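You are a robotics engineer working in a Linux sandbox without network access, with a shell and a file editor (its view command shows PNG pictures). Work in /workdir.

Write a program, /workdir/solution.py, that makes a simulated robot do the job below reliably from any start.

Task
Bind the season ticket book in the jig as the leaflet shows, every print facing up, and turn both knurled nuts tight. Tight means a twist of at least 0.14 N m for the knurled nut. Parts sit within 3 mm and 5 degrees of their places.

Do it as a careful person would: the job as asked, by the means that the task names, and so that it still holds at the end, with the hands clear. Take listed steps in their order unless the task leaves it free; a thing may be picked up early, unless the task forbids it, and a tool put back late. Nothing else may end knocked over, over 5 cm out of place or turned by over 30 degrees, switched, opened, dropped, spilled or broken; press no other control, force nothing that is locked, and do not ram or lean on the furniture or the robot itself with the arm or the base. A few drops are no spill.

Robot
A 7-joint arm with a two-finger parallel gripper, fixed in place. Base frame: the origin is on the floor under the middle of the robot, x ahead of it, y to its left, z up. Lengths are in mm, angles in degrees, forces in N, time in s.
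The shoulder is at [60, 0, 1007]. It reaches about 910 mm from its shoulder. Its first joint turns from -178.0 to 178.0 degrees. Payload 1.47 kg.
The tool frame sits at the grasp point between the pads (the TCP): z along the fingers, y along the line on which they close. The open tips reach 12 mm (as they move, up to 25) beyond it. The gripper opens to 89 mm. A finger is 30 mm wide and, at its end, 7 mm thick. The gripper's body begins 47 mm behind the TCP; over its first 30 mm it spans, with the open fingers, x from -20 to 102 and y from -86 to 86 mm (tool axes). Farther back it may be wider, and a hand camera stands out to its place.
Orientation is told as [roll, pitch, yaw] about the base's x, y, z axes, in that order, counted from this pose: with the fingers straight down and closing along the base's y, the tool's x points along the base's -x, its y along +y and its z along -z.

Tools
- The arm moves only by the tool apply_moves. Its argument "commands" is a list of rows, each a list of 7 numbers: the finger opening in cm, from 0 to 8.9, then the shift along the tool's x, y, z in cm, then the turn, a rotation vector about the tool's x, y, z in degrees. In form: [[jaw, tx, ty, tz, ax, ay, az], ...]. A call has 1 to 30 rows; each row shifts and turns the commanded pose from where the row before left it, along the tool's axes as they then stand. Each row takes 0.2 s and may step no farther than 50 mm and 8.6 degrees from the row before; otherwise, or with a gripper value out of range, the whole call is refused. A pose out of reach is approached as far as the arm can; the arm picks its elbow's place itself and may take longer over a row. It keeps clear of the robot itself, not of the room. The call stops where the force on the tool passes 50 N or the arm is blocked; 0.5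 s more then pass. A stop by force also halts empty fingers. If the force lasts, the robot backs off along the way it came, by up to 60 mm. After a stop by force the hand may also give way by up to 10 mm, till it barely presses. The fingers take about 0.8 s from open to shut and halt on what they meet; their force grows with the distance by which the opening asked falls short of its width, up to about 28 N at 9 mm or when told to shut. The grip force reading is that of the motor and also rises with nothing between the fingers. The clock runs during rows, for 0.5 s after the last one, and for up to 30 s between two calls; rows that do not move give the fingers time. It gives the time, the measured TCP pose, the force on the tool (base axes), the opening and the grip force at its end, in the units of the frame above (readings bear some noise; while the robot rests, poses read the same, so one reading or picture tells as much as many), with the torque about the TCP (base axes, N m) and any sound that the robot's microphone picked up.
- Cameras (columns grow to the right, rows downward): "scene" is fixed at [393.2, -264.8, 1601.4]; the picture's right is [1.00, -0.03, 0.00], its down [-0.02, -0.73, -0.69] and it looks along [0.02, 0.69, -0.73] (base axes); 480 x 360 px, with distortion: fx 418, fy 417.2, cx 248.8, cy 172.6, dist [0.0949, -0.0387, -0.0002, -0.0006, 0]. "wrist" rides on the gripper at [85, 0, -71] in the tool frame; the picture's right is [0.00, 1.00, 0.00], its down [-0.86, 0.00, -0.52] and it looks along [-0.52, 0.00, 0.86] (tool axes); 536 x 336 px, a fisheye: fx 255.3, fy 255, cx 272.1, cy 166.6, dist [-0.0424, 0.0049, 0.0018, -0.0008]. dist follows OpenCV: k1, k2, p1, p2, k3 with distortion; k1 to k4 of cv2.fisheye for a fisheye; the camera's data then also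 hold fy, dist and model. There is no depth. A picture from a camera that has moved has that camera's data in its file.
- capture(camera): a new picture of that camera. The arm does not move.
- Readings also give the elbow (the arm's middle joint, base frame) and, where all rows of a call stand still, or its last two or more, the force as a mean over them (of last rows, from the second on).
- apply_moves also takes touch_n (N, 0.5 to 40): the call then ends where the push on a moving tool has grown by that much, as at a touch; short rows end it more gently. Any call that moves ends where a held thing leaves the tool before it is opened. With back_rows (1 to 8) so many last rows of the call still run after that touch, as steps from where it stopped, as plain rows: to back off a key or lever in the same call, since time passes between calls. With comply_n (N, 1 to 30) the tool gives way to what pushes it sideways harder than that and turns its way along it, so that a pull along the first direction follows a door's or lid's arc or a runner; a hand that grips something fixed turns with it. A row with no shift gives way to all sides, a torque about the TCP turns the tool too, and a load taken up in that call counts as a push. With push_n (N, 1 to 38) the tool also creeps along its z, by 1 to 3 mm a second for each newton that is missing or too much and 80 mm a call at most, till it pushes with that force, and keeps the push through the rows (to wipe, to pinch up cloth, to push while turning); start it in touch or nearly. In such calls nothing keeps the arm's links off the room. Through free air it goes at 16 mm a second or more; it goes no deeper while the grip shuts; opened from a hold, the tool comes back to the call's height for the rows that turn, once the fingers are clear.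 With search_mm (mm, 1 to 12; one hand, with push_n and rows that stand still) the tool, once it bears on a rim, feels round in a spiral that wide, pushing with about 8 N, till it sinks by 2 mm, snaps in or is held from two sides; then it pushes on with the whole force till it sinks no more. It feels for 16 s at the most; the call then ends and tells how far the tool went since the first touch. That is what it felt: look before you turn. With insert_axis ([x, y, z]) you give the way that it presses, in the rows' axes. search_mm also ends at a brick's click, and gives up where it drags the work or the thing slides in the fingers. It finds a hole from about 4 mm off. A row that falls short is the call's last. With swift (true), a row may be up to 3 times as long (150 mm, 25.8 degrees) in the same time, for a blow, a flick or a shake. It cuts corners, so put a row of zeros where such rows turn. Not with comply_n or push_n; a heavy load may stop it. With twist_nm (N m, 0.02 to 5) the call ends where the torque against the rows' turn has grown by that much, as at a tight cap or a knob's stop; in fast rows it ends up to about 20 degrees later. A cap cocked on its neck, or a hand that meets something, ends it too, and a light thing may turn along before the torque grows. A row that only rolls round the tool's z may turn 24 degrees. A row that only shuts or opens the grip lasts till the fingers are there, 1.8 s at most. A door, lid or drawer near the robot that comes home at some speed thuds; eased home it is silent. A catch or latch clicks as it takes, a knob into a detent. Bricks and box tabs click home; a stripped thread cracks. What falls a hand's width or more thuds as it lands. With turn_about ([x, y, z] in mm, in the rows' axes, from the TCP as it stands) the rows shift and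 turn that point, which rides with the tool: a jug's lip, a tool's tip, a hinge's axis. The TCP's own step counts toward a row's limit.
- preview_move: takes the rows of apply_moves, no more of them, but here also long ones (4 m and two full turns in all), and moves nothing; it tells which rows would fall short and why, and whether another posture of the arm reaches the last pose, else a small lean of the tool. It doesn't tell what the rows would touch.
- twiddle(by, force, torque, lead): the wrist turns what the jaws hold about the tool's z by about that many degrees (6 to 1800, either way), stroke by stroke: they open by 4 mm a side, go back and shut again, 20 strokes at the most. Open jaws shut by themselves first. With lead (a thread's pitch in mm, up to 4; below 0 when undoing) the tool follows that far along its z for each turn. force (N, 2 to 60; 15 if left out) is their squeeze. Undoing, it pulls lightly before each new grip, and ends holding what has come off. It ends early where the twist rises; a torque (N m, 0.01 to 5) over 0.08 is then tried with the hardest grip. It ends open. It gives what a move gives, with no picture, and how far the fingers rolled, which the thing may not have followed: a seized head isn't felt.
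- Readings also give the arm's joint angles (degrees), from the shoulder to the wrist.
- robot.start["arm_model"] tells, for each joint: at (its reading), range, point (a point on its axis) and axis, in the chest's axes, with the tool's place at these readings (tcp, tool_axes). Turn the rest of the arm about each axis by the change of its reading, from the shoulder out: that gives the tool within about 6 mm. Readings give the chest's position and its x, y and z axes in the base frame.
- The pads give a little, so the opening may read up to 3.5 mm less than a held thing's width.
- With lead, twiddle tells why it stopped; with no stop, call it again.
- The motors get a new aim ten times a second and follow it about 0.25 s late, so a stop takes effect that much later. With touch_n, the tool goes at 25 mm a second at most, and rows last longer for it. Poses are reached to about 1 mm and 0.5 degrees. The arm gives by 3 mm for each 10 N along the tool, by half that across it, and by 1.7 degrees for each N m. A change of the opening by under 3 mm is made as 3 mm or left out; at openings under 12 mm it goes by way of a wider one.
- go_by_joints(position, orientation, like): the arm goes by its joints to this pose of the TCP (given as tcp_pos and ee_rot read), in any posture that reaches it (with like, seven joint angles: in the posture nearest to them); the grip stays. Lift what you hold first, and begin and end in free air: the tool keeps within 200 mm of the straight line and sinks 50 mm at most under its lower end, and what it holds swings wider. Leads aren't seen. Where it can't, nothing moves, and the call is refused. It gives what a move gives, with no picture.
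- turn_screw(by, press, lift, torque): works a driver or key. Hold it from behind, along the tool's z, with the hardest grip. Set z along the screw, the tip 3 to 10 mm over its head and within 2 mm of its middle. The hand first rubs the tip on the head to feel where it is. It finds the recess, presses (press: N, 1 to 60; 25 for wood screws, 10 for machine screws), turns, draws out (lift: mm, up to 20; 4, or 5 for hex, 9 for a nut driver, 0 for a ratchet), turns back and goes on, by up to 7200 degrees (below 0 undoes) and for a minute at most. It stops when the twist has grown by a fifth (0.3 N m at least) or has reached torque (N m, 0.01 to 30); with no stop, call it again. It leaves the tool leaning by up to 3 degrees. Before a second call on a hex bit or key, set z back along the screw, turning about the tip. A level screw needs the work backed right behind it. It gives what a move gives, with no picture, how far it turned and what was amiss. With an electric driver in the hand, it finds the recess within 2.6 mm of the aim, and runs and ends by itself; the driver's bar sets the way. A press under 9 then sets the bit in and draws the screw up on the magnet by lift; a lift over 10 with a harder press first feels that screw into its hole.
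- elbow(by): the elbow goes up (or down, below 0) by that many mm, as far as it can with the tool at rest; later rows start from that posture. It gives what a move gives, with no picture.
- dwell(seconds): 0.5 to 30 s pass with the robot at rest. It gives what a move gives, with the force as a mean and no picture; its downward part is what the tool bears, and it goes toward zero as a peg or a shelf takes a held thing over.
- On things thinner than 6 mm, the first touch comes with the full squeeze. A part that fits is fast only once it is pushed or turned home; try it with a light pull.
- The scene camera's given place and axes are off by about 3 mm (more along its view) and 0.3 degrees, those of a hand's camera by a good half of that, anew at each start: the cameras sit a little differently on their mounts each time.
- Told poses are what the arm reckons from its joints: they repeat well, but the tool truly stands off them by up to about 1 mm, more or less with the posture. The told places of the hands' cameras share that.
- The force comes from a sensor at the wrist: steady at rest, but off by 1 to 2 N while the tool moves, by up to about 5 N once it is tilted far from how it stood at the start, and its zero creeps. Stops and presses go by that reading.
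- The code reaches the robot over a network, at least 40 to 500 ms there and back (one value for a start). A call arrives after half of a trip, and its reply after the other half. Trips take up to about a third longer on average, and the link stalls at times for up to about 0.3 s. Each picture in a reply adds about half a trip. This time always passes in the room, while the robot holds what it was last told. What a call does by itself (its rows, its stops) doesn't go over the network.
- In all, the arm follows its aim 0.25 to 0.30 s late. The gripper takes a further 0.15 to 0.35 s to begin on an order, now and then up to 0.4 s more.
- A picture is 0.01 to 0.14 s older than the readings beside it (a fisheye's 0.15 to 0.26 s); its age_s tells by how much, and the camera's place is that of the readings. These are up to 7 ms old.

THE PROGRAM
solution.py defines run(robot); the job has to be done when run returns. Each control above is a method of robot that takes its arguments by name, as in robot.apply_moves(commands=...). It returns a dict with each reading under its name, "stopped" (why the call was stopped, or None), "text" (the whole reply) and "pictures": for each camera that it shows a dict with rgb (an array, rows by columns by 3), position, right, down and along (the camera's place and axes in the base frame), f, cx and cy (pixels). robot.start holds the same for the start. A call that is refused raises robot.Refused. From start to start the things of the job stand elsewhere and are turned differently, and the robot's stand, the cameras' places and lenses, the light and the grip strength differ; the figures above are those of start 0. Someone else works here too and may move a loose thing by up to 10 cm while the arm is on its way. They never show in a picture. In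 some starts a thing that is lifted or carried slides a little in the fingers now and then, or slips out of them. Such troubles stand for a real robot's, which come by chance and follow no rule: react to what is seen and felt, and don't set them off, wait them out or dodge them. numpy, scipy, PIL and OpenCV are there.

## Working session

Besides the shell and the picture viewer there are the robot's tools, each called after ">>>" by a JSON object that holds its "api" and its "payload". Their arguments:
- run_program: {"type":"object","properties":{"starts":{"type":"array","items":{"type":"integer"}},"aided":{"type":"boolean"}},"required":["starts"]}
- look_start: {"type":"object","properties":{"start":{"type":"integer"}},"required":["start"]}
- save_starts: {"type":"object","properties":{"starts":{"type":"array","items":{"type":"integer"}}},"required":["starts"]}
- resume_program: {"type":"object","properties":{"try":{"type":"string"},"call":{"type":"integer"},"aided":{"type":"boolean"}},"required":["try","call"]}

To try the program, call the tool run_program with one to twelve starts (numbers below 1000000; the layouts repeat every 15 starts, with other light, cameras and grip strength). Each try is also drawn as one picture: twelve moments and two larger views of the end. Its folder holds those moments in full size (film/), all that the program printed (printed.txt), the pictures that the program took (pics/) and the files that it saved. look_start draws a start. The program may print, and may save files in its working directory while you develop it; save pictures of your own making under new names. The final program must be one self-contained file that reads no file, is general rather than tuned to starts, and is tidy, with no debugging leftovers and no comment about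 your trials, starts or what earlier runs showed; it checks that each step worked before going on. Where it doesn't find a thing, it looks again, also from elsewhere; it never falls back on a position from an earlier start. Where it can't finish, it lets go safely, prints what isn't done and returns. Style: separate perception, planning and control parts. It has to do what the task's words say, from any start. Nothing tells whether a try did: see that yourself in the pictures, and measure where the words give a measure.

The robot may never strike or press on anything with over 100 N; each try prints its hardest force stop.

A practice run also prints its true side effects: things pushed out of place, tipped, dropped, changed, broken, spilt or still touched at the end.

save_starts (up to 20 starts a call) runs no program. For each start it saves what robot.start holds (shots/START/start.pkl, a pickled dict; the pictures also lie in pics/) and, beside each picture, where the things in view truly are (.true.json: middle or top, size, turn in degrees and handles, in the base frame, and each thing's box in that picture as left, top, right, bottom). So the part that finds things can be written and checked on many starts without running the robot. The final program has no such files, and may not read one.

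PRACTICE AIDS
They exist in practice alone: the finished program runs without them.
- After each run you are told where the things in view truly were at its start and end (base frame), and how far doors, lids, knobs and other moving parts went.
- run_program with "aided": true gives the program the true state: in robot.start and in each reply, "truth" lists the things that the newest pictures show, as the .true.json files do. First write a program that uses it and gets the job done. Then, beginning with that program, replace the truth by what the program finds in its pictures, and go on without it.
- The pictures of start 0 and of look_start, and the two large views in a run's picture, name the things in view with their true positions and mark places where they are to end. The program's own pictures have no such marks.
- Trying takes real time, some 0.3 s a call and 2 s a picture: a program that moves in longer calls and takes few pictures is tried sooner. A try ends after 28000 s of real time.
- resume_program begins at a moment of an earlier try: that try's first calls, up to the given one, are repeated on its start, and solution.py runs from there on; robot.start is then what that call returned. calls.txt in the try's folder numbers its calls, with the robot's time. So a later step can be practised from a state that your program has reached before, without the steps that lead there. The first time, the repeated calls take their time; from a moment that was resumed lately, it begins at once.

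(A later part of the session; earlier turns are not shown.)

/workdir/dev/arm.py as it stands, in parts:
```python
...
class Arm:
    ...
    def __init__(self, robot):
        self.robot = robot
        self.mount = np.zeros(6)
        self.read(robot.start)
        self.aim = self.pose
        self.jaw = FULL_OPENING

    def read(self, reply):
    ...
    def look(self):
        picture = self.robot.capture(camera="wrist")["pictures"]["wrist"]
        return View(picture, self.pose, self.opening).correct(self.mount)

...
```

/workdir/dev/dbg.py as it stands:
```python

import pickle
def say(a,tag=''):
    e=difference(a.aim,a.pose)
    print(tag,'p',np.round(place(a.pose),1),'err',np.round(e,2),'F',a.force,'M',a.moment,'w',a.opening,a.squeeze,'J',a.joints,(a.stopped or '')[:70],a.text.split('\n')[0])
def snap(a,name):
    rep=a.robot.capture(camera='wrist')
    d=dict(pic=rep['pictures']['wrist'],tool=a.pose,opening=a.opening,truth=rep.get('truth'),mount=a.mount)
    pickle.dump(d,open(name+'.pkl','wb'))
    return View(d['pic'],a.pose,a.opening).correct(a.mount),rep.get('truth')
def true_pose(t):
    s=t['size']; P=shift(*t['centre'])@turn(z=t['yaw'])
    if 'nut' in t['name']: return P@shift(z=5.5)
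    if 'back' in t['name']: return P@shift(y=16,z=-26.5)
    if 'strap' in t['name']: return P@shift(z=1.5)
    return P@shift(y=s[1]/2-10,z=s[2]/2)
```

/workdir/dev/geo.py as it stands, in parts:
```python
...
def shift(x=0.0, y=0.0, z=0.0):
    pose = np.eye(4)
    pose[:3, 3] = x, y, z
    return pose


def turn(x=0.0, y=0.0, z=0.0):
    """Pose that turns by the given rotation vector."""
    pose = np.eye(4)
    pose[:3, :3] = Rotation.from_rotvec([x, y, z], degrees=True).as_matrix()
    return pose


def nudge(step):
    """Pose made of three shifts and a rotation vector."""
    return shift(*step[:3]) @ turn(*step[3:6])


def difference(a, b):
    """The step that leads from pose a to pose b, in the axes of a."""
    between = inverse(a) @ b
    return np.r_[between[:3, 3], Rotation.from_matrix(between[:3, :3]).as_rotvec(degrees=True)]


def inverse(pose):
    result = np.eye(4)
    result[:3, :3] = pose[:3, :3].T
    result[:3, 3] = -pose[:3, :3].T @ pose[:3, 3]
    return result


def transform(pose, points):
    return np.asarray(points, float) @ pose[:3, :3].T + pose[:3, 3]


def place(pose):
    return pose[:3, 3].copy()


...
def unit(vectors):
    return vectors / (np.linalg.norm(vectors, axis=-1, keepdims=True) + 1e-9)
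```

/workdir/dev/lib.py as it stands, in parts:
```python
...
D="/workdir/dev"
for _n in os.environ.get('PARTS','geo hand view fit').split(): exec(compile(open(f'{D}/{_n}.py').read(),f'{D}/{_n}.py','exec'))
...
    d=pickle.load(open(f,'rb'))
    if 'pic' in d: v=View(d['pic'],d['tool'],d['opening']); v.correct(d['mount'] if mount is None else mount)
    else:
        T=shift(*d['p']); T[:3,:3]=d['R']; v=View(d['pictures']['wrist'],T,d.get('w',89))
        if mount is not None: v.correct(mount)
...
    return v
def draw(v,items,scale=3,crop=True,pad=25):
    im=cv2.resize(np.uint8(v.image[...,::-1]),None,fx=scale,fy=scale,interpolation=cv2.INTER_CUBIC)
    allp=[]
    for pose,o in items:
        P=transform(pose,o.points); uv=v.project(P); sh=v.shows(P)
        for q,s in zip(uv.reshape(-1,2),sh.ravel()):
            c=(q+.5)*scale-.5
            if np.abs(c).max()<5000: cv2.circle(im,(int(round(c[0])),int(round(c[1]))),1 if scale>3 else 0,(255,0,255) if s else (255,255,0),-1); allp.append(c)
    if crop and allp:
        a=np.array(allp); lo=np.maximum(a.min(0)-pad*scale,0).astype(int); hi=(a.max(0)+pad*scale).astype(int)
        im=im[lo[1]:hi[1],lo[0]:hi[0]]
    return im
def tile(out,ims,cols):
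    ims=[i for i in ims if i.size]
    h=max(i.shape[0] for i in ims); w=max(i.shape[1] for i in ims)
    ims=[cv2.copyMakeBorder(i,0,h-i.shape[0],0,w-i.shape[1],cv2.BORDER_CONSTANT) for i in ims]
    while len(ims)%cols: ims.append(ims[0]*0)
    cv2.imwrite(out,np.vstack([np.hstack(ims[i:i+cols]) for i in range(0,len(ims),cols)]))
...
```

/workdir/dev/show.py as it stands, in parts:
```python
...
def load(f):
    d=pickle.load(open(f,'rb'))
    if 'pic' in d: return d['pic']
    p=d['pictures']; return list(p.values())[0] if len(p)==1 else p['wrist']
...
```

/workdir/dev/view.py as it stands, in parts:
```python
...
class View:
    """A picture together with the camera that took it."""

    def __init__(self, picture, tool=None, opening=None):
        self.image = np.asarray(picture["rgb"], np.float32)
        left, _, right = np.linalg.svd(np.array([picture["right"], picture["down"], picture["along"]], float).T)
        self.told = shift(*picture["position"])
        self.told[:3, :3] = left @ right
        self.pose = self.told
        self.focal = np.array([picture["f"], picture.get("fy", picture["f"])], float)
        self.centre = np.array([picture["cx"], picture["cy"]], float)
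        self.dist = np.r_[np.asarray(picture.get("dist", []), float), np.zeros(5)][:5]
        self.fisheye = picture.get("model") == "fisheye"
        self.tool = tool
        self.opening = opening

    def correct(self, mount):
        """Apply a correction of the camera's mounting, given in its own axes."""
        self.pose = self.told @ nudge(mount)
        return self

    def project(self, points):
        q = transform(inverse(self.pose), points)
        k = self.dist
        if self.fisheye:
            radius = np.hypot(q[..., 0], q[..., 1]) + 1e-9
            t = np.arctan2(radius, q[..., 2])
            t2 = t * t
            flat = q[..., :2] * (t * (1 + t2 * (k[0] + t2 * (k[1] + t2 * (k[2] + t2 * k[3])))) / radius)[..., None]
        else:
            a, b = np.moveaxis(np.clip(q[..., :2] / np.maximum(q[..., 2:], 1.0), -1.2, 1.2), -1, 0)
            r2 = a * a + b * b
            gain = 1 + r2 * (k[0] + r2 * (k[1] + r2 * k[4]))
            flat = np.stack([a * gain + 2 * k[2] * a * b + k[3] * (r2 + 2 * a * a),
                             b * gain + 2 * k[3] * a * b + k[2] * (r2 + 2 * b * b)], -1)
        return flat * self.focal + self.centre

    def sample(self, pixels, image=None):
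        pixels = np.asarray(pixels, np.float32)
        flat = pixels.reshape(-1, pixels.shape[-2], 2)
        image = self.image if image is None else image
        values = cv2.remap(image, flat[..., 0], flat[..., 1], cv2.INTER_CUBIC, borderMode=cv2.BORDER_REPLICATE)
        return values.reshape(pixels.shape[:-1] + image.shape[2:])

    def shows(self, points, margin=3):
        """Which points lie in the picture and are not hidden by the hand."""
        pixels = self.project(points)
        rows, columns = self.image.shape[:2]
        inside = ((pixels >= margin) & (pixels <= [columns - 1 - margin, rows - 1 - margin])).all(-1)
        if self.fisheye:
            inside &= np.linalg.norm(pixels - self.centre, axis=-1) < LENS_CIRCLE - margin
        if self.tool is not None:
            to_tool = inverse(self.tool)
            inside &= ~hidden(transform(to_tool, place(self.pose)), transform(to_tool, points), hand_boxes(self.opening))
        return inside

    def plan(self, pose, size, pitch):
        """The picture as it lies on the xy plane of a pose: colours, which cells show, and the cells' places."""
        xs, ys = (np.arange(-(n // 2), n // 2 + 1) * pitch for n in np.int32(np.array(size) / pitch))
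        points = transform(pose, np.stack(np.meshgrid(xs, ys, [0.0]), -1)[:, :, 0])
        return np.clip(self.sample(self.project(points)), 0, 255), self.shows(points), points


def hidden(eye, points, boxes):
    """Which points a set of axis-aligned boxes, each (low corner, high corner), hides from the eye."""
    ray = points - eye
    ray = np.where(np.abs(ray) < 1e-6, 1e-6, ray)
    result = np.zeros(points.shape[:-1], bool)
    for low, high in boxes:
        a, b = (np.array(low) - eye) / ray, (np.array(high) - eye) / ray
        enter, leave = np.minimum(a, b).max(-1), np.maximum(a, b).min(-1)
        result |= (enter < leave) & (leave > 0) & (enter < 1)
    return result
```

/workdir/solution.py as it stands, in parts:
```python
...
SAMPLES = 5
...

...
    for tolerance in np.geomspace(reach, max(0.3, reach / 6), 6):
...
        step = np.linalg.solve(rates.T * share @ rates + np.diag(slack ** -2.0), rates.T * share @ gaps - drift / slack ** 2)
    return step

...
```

View /workdir/v/a.png

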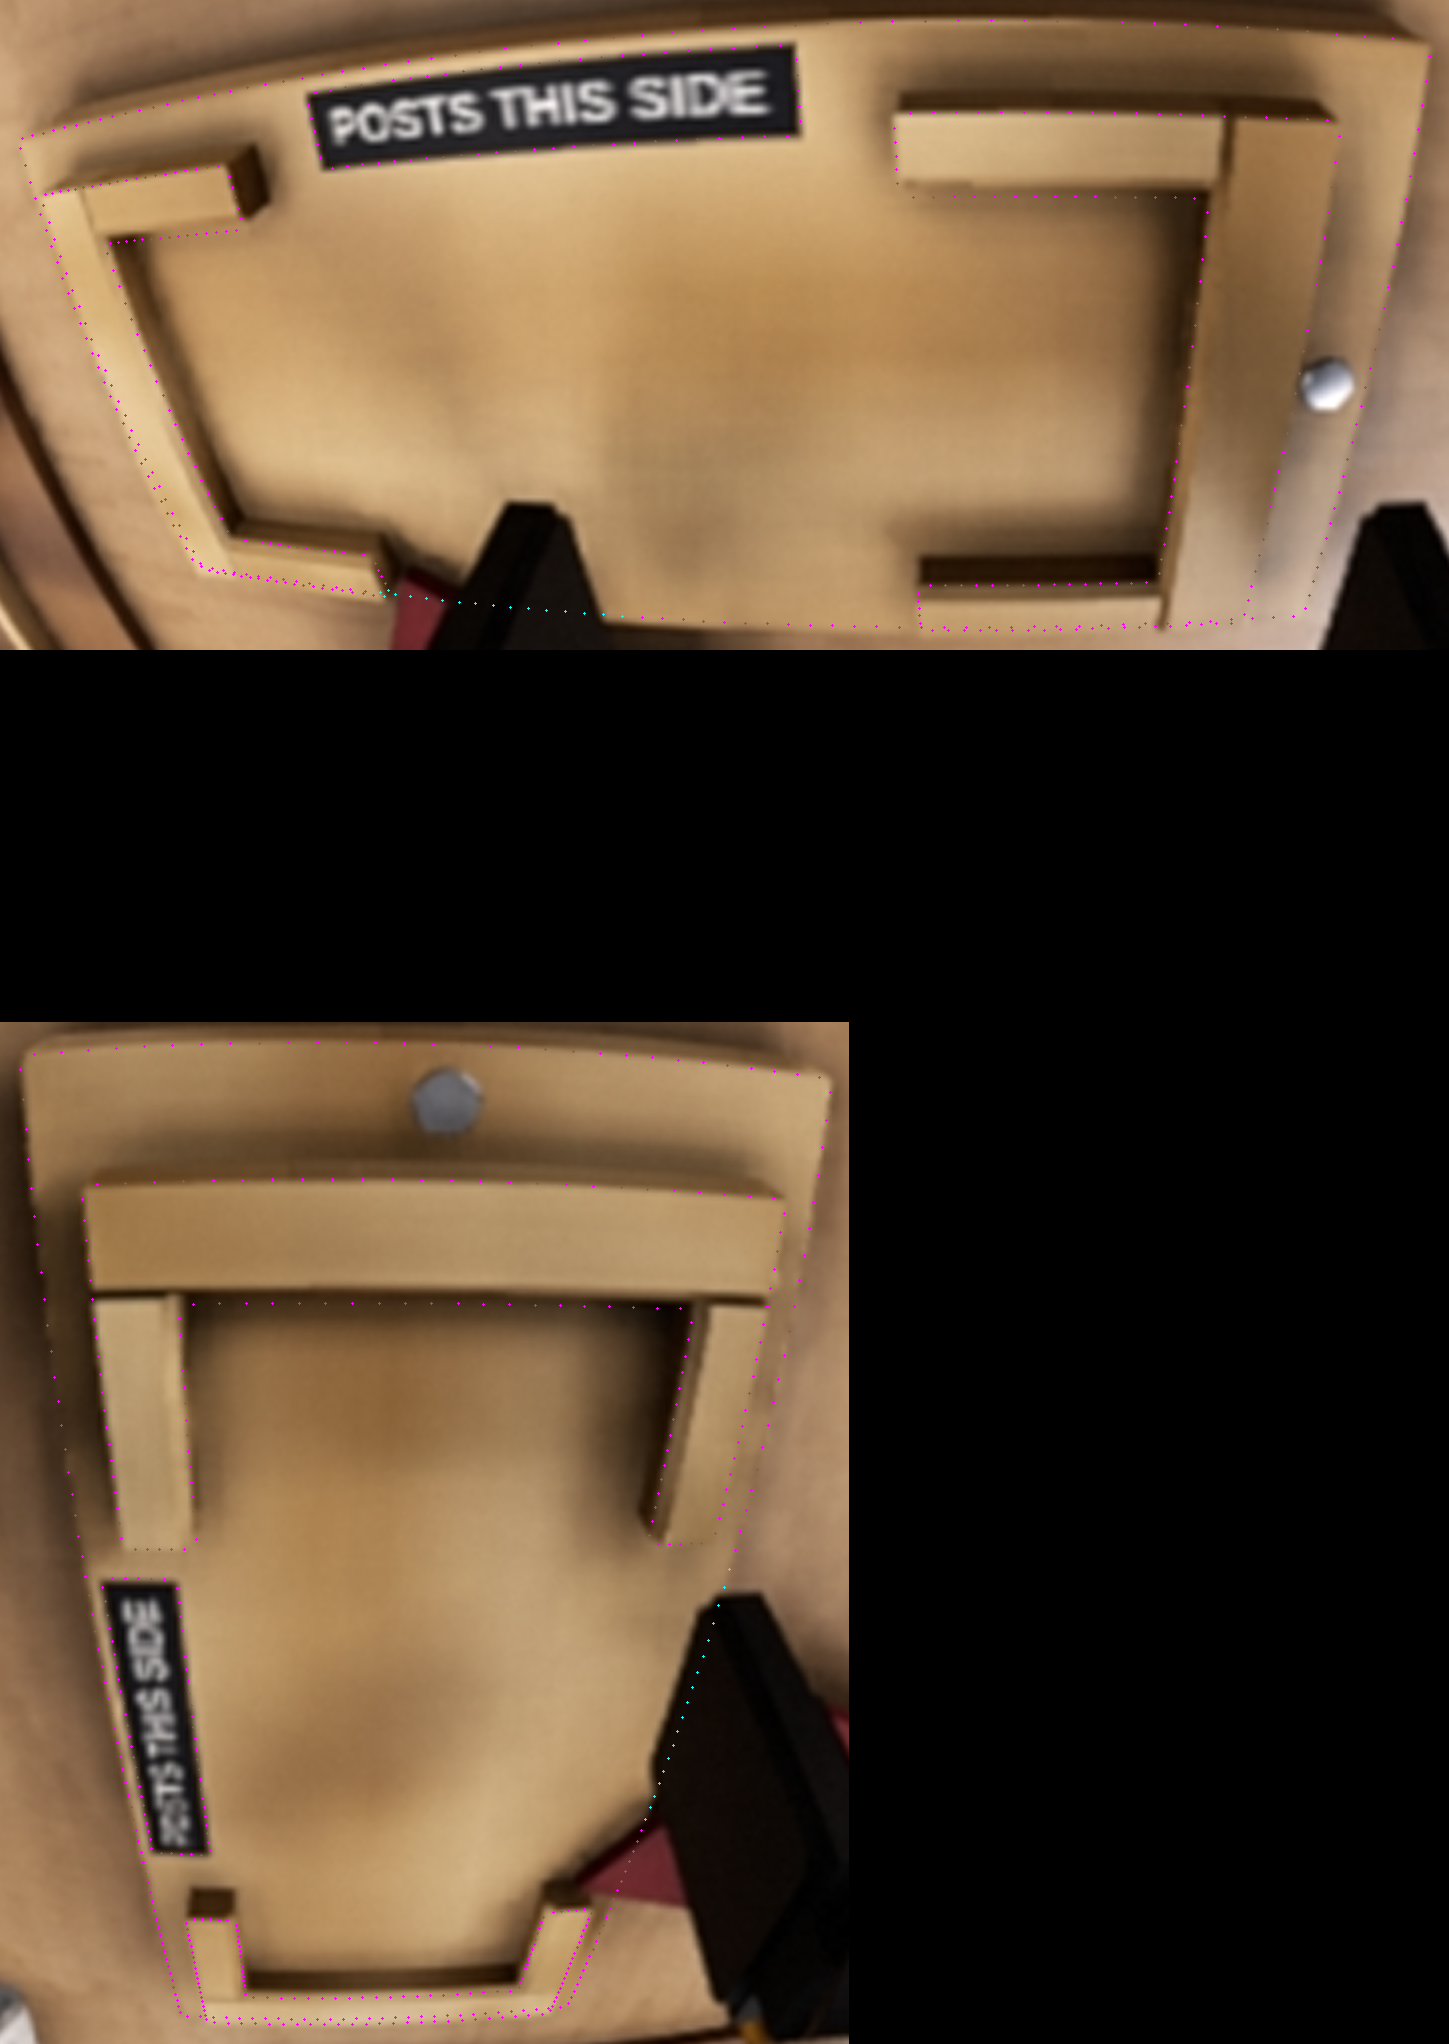

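```bash
cd /workdir; cat > dev/t6.py <<'EOF'
exec(open('/workdir/dev/lib.py').read())
exec(open('/workdir/dev/dbg.py').read())
N=np.load('v/N.npy'); M2=shift(-.5,1.33,-.46)@N
ims=[]
for n,full in (('black','black divider'),('white','white divider'),('front','front cover'),('binding','binding strap')):
    v=loadv(f'runs/007_start2/{n}.pkl'); v.pose=v.tool@M2
    t=[t for t in v.truth if t['name']==full][0]; print(t)
    P=true_pose(t)
    im,sh,_=v.plan(P@turn(x=180),(170,120),0.2); im=np.uint8(255*(im[...,::-1]/255)**.7).copy()
    for X in range(-80,81,10):
        for Y in range(-50,51,10): cv2.circle(im,(425+X*5,300+Y*5),1,(255,0,0) if X and Y else (0,0,255),-1)
    ims.append(im)
tile('v/a.png',ims,2)
def crop(f,x0,y0,w=90,h=70):
    v=loadv(f); im=v.image[y0:y0+h,x0:x0+w]
    return cv2.resize(np.uint8(im[...,::-1]),None,fx=9,fy=9,interpolation=cv2.INTER_CUBIC)
tile('v/b.png',[crop('runs/011_start0/j1.pkl',0,90),crop('runs/005_start0/b16.pkl',270,0),crop('runs/005_start0/b16.pkl',260,180),crop('runs/005_start0/n13.pkl',228,20)],2)
EOF
python3 dev/t6.py
```

```text
{'name': 'black divider', 'centre': [419.0, -397.0, 756.0], 'size': [140.0, 59.0, 2.0], 'yaw': -84.0, 'tilt': 0, 'foot_top_z': [755.0, 757.0]}
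{'name': 'white divider', 'centre': [536.0, 386.0, 762.0], 'size': [140.0, 59.0, 2.0], 'yaw': -88.0, 'tilt': 10, 'foot_top_z': [748.0, 775.0]}
{'name': 'front cover', 'centre': [509.0, -389.0, 756.0], 'size': [140.0, 52.0, 3.0], 'yaw': -84.0, 'tilt': 0, 'foot_top_z': [755.0, 758.0]}
{'name': 'binding strap', 'centre': [633.0, 219.0, 756.0], 'size': [132.0, 18.0, 3.0], 'yaw': -88.0, 'tilt': 0, 'foot_top_z': [755.0, 758.0]}
```

View /workdir/v/a.png

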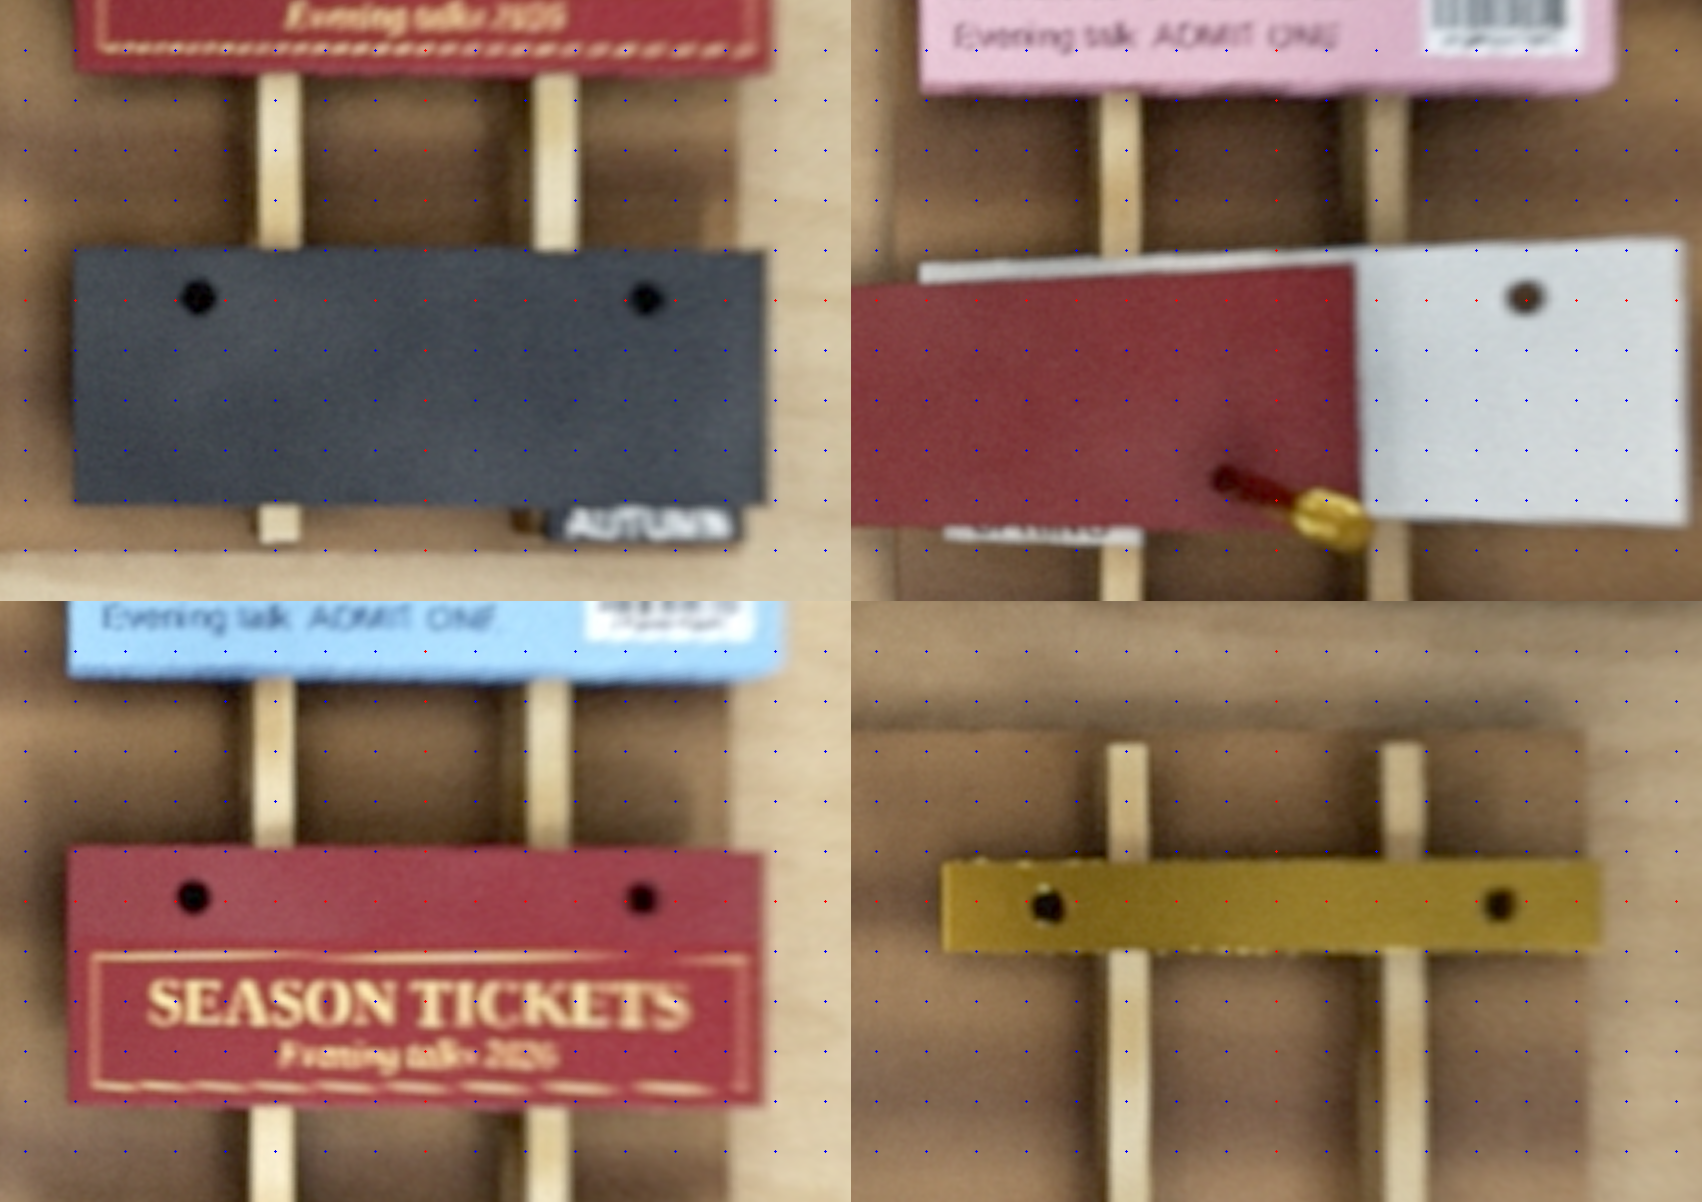

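View /workdir/v/b.png

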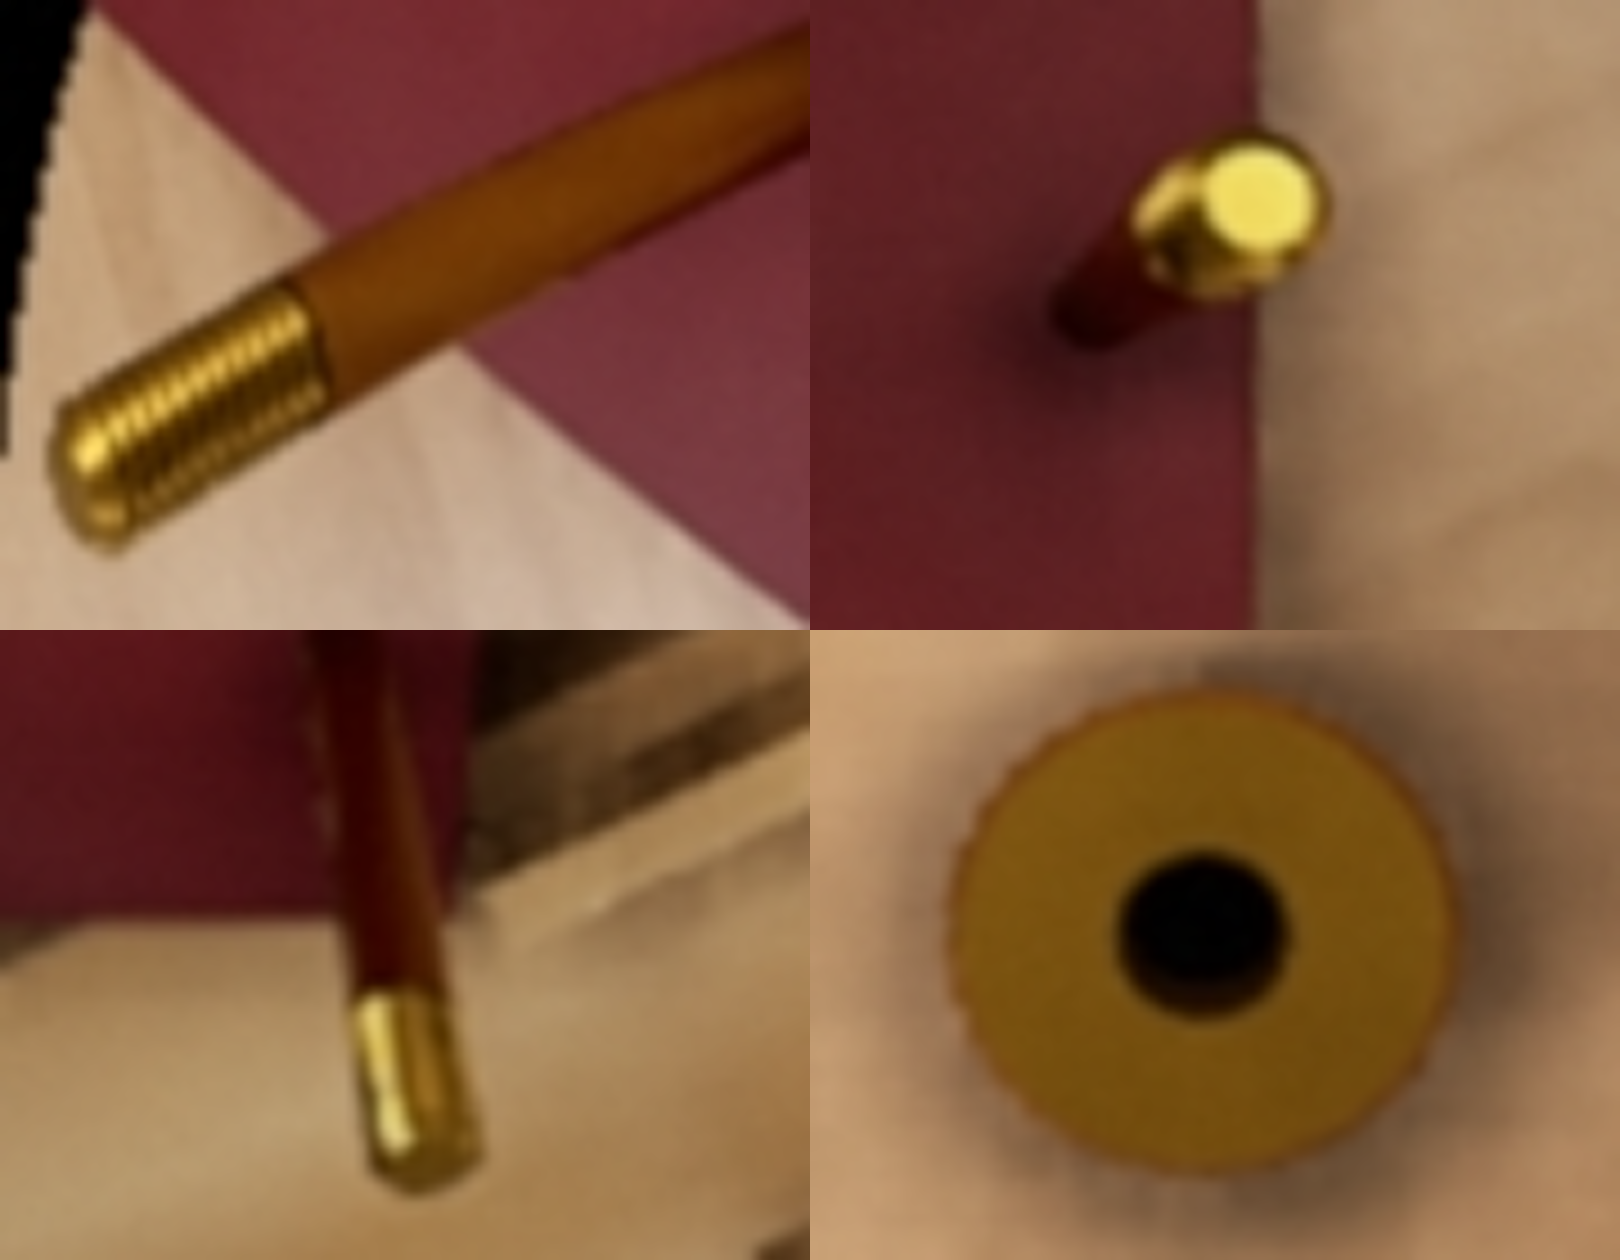

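```bash
cd /workdir; python3 - <<'EOF'
s=open('dev/view.py').read()
old=s[s.index("    def __init__(self, picture"):s.index("    def project(")]
new='''    def __init__(self, picture, tool=None, mount=None, opening=None):
        self.image = np.asarray(picture["rgb"], np.float32)
        self.pose = camera_pose(picture) if tool is None else tool @ mount
        self.focal = np.array([picture["f"], picture.get("fy", picture["f"])], float)
        self.centre = np.array([picture["cx"], picture["cy"]], float)
        self.dist = np.r_[np.asarray(picture.get("dist", []), float), np.zeros(5)][:5]
        self.fisheye = picture.get("model") == "fisheye"
        self.tool = tool
        self.opening = opening

'''
s=s.replace(old,new)
s=s.replace("if self.tool is not None:\n            to_tool","if self.opening is not None:\n            to_tool")
s=s.replace('''def hidden(eye''','''def camera_pose(picture):
    left, _, right = np.linalg.svd(np.array([picture["right"], picture["down"], picture["along"]], float).T)
    pose = shift(*picture["position"])
    pose[:3, :3] = left @ right
    return pose


def hidden(eye''')
s=s.replace('''        flat = pixels.reshape(-1, pixels.shape[-2], 2)
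        image = self.image if image is None else image
        values = cv2.remap(image, flat[..., 0], flat[..., 1], cv2.INTER_CUBIC, borderMode=cv2.BORDER_REPLICATE)
        return values.reshape(pixels.shape[:-1] + image.shape[2:])''','''        flat = pixels.reshape(-1, pixels.shape[-2], 2)
        values = cv2.remap(self.image, flat[..., 0], flat[..., 1], cv2.INTER_CUBIC, borderMode=cv2.BORDER_REPLICATE)
        return values.reshape(pixels.shape[:-1] + (3,))''').replace("def sample(self, pixels, image=None)","def sample(self, pixels)")
open('dev/view.py','w').write(s)

s=open('dev/arm.py').read()
s=s.replace("""        self.mount = np.zeros(6)
        self.read(robot.start)
""","""        self.read(robot.start)
        self.mount = inverse(self.pose) @ camera_pose(robot.start["pictures"]["wrist"])
""").replace("return View(picture, self.pose, self.opening).correct(self.mount)","return View(picture, self.pose, self.mount, self.opening)")
open('dev/arm.py','w').write(s)

s=open('dev/lib.py').read()
old=s[s.index("def loadv"):s.index("def draw")]
s=s.replace(old,'''def loadv(f,mount=None):
    d=pickle.load(open(f,'rb'))
    if 'pic' in d: v=View(d['pic'],d['tool'],d['mount'] if mount is None else mount,d['opening'])
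    else:
        T=shift(*d['p']); T[:3,:3]=d['R']; v=View(d['pictures']['wrist'],T,mount,d.get('w',89))
    v.truth=d.get('truth'); v.name=os.path.basename(f)[:-4]; v.d=d
    return v
''').replace("'geo hand view fit'","'geo parts hand view fit shapes'")
open('dev/lib.py','w').write(s)
EOF
cat > dev/parts.py <<'EOF'

# ---------------------------------------------------------------------------------------------------------------
# The kit and the hand
# ---------------------------------------------------------------------------------------------------------------

Part = namedtuple("Part", "name thickness length front back tab", defaults=(140.0, -42.0, 10.0, 0))

BACK_COVER = Part("back cover", 3.0)
STRAP = Part("binding strap", 3.0, 132.0, -9.0, 9.0)
SHEETS = (Part("green ticket pad", 6.0), Part("orange ticket pad", 6.0), Part("blue ticket pad", 6.0),
          Part("black divider", 2.0, tab=1), Part("pink ticket pad", 6.0), Part("yellow ticket pad", 6.0),
          Part("purple ticket pad", 6.0), Part("white divider", 2.0, tab=-1), Part("front cover", 3.0), STRAP)

POST_X, POST_RADIUS, POST_HEIGHT = 45.0, 3.0, 56.5
HOLE_RADIUS = 3.6
NUT_RADIUS, NUT_HEIGHT, NUT_BORE = 10.0, 11.0, 3.4
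JIG_WALL, JIG_FLOOR = 7.0, 12.0
SEAT = shift(y=16.0, z=BACK_COVER.thickness)
EOF
cat > dev/shapes.py <<'EOF'


def sheet_shape(part):
    x, front, back = part.length / 2, part.front, part.back
    tab = [(part.tab * a, front - b) for a, b in ((25, 0), (25, 7), (65, 7), (65, 0))][::part.tab] if part.tab else []
    face = polygon([(-x, front), *tab, (x, front), (x, back), (-x, back)], depth=part.thickness)
    holes = [ring((side * POST_X, 0, 0), HOLE_RADIUS, part.thickness, hole=True) for side in (-1, 1)]
    outline = joined([face, *holes])
    return lambda eye: outline


def post_outline(eye, x, lowest):
    """The sides of a post and the far rim of its tip, as seen from the eye."""
    foot, top = np.array([x, 0, 0]), POST_HEIGHT - 0.7
    away = unit((foot - eye) * [1, 1, 0])
    across = np.cross(away, [0, 0, 1.0])
    sides = [edge(foot + out * POST_RADIUS + [0, 0, lowest], foot + out * POST_RADIUS + [0, 0, top], out, length=5.0)
             for out in (across, -across)]
    return joined(sides + [ring(foot + [0, 0, top], POST_RADIUS, count=4, about=away)])


def cover_shape(eye):
    x = BACK_COVER.length / 2
    face = polygon([(-x, BACK_COVER.front), (x, BACK_COVER.front), (x, BACK_COVER.back), (-x, BACK_COVER.back)],
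                   depth=BACK_COVER.thickness)
    return joined([face] + [post_outline(eye, side * POST_X, POST_HEIGHT - 15) for side in (-1, 1)])


def posts_shape(stack):
    """The posts' upper ends, where they stand clear of a stack of the given height."""
    lowest = max(stack + 2.0, POST_HEIGHT - 20)
    return lambda eye: joined([post_outline(eye, side * POST_X, lowest) for side in (-1, 1)])


def nut_shape(eye):
    return joined([ring((0, 0, 0), NUT_RADIUS, NUT_HEIGHT, count=12), ring((0, 0, 0), NUT_BORE, hole=True)])


def jig_shape(eye):
    """The label and the outer edges of the walls and the base. The frame lies in the middle of the pocket's floor."""
    label = polygon([(-30, 30), (30, 30), (30, 40), (-30, 40)], trim=1.0)
    ends = [edge((x, 31, 0), (x, 39, 0), (x, 0, 0), length=3.0) for x in (-30, 30)]
    base = polygon([(-94.7, -41.7), (94.7, -41.7), (94.7, 41.7), (-94.7, 41.7)], depth=JIG_FLOOR, length=20.0)
    walls = []
    for side in (-1, 1):
        corners = [(side * x, side * y, JIG_WALL)
                   for x, y in ((40, -28), (40, -34.7), (82.7, -34.7), (82.7, 34.7), (40, 34.7), (40, 28))]
        walls += [straight(a, b, trim=1.0) for a, b in zip(corners, corners[1:])]
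    return joined([label, *ends, base, *walls])


def finger_shape(opening):
    """The edges of the wide open fingers that the hand's camera sees against the background, in the tool frame."""
    edges = []
    for side in (-1, 1):
        y = side * (opening / 2 + np.array([7.6, 8.45, 0.75, 0.2, 3.5, 6.0]))
        edges += [edge((15, y[0], -2), (15, y[0], 8), (0, side, 0), length=5.0),
                  edge((15, y[1], -22), (15, y[1], -8), (0, side, 0), length=5.0),
                  edge((-12, y[2], 11), (11, y[2], 11), (0, -side, 0), length=5.0),
                  edge((-14, y[3], -14), (-14, y[3], 8), (0, -side, 0), length=5.0),
                  edge((15, y[4], 10.1), (15, y[5], 10.1), (0, 0, 1))]
    outline = joined(edges)
    return lambda eye: outline
EOF
cat > dev/fit.py <<'EOF'


SAMPLES = 5
Outline = namedtuple("Outline", "points along out depth")
Fit = namedtuple("Fit", "pose support")


def edge(start, end, out, depth=0.0, length=12.0):
    """A straight edge in pieces of about the given length. Depth is that of a wall below it."""
    start, way = np.array(start, float), np.subtract(end, start)
    count = max(1, int(round(np.linalg.norm(way) / length)))
    points = start + np.linspace(0, 1, count * SAMPLES).reshape(count, SAMPLES, 1) * way
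    return Outline(points, np.broadcast_to(unit(way), points.shape),
                   np.broadcast_to(unit(np.array(out, float)), points.shape), np.full(count, depth))


def straight(start, end, depth=0.0, length=12.0, trim=2.0):
    """The edge of a level face that lies to the left of the way from start to end, without its very corners."""
    along = unit(np.subtract(end, start))
    return edge(start + trim * along, end - trim * along, np.cross(along, [0, 0, 1.0]), depth, length)


def ring(centre, radius, depth=0.0, hole=False, count=8, about=None):
    """A level circle, or the half of it that lies about a direction."""
    angles = (np.arange(count * SAMPLES).reshape(count, SAMPLES) + 0.5) * 2 * np.pi / (count * SAMPLES)
    if about is not None:
        angles = np.arctan2(about[1], about[0]) + (angles - np.pi) / 2
    radial = np.stack([np.cos(angles), np.sin(angles), 0 * angles], -1)
    return Outline(centre + radius * radial, np.cross([0, 0, 1.0], radial), -radial if hole else radial,
                   np.full(count, depth))


def joined(outlines):
    return Outline(*map(np.concatenate, zip(*outlines)))


def polygon(corners, **options):
    corners = [np.array([x, y, 0.0]) for x, y in corners]
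    return joined(straight(a, b, **options) for a, b in zip(corners, corners[1:] + corners[:1]))


def trace(view, pose, shape):
    """A shape's outline in a view: the outline, its pixels and outward normals, the pieces that show, and how the
    pixels move with each freedom of the pose."""
    outline = shape(transform(inverse(pose), place(view.pose)))
    pixels = view.project(transform(pose, outline.points))
    along = view.project(transform(pose, outline.points + 0.1 * outline.along)) - pixels
    out = view.project(transform(pose, outline.points + 0.1 * outline.out)) - pixels
    normals = unit(along[..., ::-1] * [1, -1])
    normals *= np.sign((normals * out).sum(-1, keepdims=True))
    rates = [view.project(transform(pose @ nudge(step), outline.points)) - pixels for step in 0.01 * np.eye(6)]
    return outline, pixels, normals, view.shows(transform(pose, outline.points)).all(1), np.stack(rates, -1) / 0.01


def scan(view, pose, shape, spread, twist, pitch=1.0):
    """Try shifts and turns in the pose's own plane, and give the pose whose outline lies best on edges."""
    _, pixels, normals, shown, rates = trace(view, pose, shape)
    if not shown.any():
        return pose
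    pixels, normals, rates = (a[shown][:, 1::2].reshape(-1, *a.shape[2:]) for a in (pixels, normals, rates))
    shifts = np.arange(-spread, spread + 0.01, pitch)
    steps = np.stack(np.meshgrid(shifts, shifts, np.arange(-twist, twist + 0.01, pitch)), -1).reshape(-1, 3)
    tried = pixels + np.einsum("pij,sj->spi", rates[..., [0, 1, 5]], steps)
    rise = np.linalg.norm(view.sample(tried + normals) - view.sample(tried - normals), axis=-1)
    x, y, angle = steps[(rise / (rise + 40.0)).mean(1).argmax()]
    return pose @ shift(x, y) @ turn(z=angle)


def find_edges(view, pixels, normals, reach):
    """For each piece of an outline: how far outward (in pixels) an edge lies, and how strong it is."""
    offsets = np.arange(-reach - 1.0, reach + 1.01, 0.25)
    profile = view.sample(pixels[:, :, None] + offsets[:, None] * normals[:, :, None]).mean(1)
    rise = np.linalg.norm(profile[:, 6:] - profile[:, :-6], axis=-1)
    offsets = offsets[3:-3]
    peaks = (rise[:, 1:-1] >= rise[:, 2:]) & (rise[:, 1:-1] > rise[:, :-2])
    best = (peaks * rise[:, 1:-1] / (1 + (offsets[1:-1] / reach) ** 2)).argmax(1) + 1
    before, height, after = (rise[np.arange(len(rise)), best + i] for i in (-1, 0, 1))
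    fine = np.clip(0.125 * (after - before) / np.maximum(2 * height - before - after, 1e-6), -0.25, 0.25)
    return offsets[best] + fine, height * peaks.any(1)


def fit(view, pose, shape, slack, reaches=(5, 3, 2, 1.5), expected=None):
    """Fit a shape to the edges in a view. Slack tells how far each of the six freedoms may be off what is expected.
    A seventh unknown takes up the spread of bright areas into dark ones."""
    expected = pose if expected is None else expected
    slack, bias = np.r_[slack, 0.25], 0.0
    for reach in reaches:
        outline, pixels, normals, shown, rates = trace(view, pose, shape)
        offsets, strength = find_edges(view, pixels, normals, reach)
        foot = view.project(transform(pose, outline.points - outline.depth[:, None, None] * [0, 0, 1.0]))
        wall = np.clip(((foot - pixels) * normals).sum(-1).mean(1), 0, 3)
        weights = (shown & (strength > 8)) / (0.12 + 4.0 / np.maximum(strength, 1.0) + 0.3 * wall)
        rates = np.c_[np.einsum("spij,spi->sj", rates, normals) / SAMPLES, np.ones(len(offsets))]
        step = robust_step(rates, offsets - bias, weights, np.r_[difference(expected, pose), bias], slack, reach)
        misses = offsets - bias - rates @ step
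        pose, bias = pose @ nudge(step), bias + step[6]
    agrees = (weights > 0) & (np.abs(misses) < 0.6 + 0.3 * wall)
    fit.last = dict(bias=bias, res=misses, w=weights, shown=shown)
    return Fit(pose, agrees.sum() / max(shown.sum(), len(shown) / 2))


def robust_step(rates, gaps, weights, drift, slack, reach):
    """Least squares step that closes the gaps and gives little weight to those which disagree with the rest."""
    step = np.zeros(rates.shape[1])
    for tolerance in np.geomspace(reach, max(0.4, reach / 5), 6):
        share = weights ** 2 / (1 + ((gaps - rates @ step) / tolerance) ** 2) ** 2
        step = np.linalg.solve(rates.T * share @ rates + np.diag(slack ** -2.0),
                               rates.T * share @ gaps - drift / slack ** 2)
    return step
EOF
cat > dev/t7.py <<'EOF'
exec(open('/workdir/dev/lib.py').read())
import time
M=np.load('v/M0.npy')
J=shift(392,540,752)@turn(z=-45)@shift(3.5,1,0)@turn(z=.7)
for i in range(10):
    v=loadv(f'runs/011_start0/j{i}.pkl',M); t=time.time()
    P=scan(v,J@nudge([-3,2,0,0,0,2]),jig_shape,6,4); f=fit(v,P,jig_shape,[3,3,1,.2,.2,2],(3,2,1.5))
    print(v.name,difference(J,P),difference(J,f.pose),round(f.support,2),round(time.time()-t,2))
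B=shift(284,500,776)@turn(z=13)@shift(y=16,z=-26.5)@turn(y=-5)
ims=[]
for f in ['005_start0/b%d'%i for i in range(14,19)]+['011_start0/j0','011_start0/j4']:
    v=loadv(f'runs/{f}.pkl',M)
    P=scan(v,B,cover_shape,6,4); r=fit(v,P,cover_shape,[3,3,3,5,5,3],(8,6,4,3,2,1.5)); print(f,difference(B,r.pose),round(r.support,2),round(fit.last['bias'],2))
    ims.append(draw(v,[(r.pose,trace(v,r.pose,cover_shape)[0])],4,pad=5))
tile('v/a.png',ims[1:5:3],2)
N=shift(394,397,751)
for i in range(10,14):
    v=loadv(f'runs/005_start0/n{i}.pkl',M)
    P=scan(v,N,nut_shape,6,0); r=fit(v,P,nut_shape,[3,3,1,.1,.1,.1],(3,2,1.5)); print(i,difference(N,r.pose),round(r.support,2),round(fit.last['bias'],2),fit.last['res'])
EOF
python3 dev/t7.py
```

```text
j0 [-0.93  0.07  0.    0.    0.   -0.  ] [-1.63  0.21  0.65 -0.34  0.27 -0.35] 0.89 0.04
j1 [ 1.07  0.14  0.    0.    0.   -0.  ] [ 0.27  0.53  0.72 -0.21  0.11 -0.37] 0.9 0.03
j2 [-0.93  0.07  0.    0.    0.   -1.  ] [-0.47 -0.06  0.24 -0.04  0.01 -0.41] 0.95 0.02
j3 [ 0.07  0.11  0.    0.    0.   -1.  ] [ 0.26 -0.03  0.39 -0.3  -0.07 -0.34] 0.88 0.03
j4 [ 0.07  0.11  0.    0.    0.   -0.  ] [ 0.56  0.27 -0.21 -0.08 -0.02 -0.28] 0.85 0.03
j5 [ 0.07  0.11  0.    0.    0.   -0.  ] [ 0.09 -0.08  0.02 -0.11  0.07 -0.35] 0.85 0.03
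j6 [ 0.07  0.11  0.    0.    0.   -0.  ] [ 0.49  0.03  0.23  0.01  0.05 -0.38] 0.92 0.03
j7 [ 0.07  0.11  0.    0.    0.   -0.  ] [ 0.34  0.21 -0.32  0.07 -0.04 -0.28] 0.95 0.03
j8 [ 2.07  0.18  0.    0.    0.   -1.  ] [ 2.02 -0.05  0.15 -0.09 -0.07 -0.4 ] 0.89 0.03
j9 [ 2.1  -0.82  0.    0.    0.   -0.  ] [ 1.75 -0.29 -0.14  0.11  0.06 -0.4 ] 0.84 0.03
005_start0/b14 [ 2.09  1.47  1.11  0.18 -0.81 -0.08] 0.94 0.02
005_start0/b15 [ 1.56  1.86  2.3   0.04 -0.78 -0.11] 0.82 -0.32
005_start0/b16 [ 2.79  1.18  0.73  0.11 -1.13  0.34] 0.73 -0.06
005_start0/b17 [ 1.39  2.12  1.94 -0.94 -0.37  0.09] 0.8 -0.35
005_start0/b18 [ 2.09  1.53  3.47  0.39 -0.63  0.26] 0.76 -0.46
011_start0/j0 [ 0.7   0.65 -0.54 -0.2   0.01 -0.07] 0.88 -0.26
011_start0/j4 [ 1.    0.08 -0.03  0.23 -0.08 -0.02] 0.6 -0.0
10 [ 0.67  0.55 -1.73  0.01  0.01  0.  ] 0.75 0.03 [-0.28  0.4   0.03  0.89  1.11  0.45  1.01 -0.07 -0.81 -0.51 -0.72 -0.38  0.09  0.43  0.65  0.91  0.83  0.1   0.01 -0.22]
11 [ 2.95 -1.63 -3.05  0.02  0.02  0.  ] 0.85 0.11 [-0.65 -0.05 -1.29 -0.9  -0.73 -0.46 -0.91 -0.01 -0.66 -0.56 -0.2  -0.46  0.01  0.21  0.23  0.21  0.18  0.01  0.05 -0.03]
12 [ 0.98 -0.08 -3.51  0.01  0.01  0.  ] 1.0 -0.33 [-0.13 -0.02 -0.5  -0.51 -0.54 -1.06 -0.44 -0.04 -0.05 -0.3  -0.08 -0.14 -0.15  0.31  0.34  0.41  0.2  -0.11  0.02 -0.05]
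13 [-0.7   1.36 -0.44  0.    0.    0.  ] 1.0 0.14 [-0.04  0.14  0.12  0.1   0.44  0.04  0.02 -0.04 -0.48 -0.26 -0.15  0.06  0.11  0.17 -0.01  0.03  0.07 -0.04 -0.13 -0.11]
```

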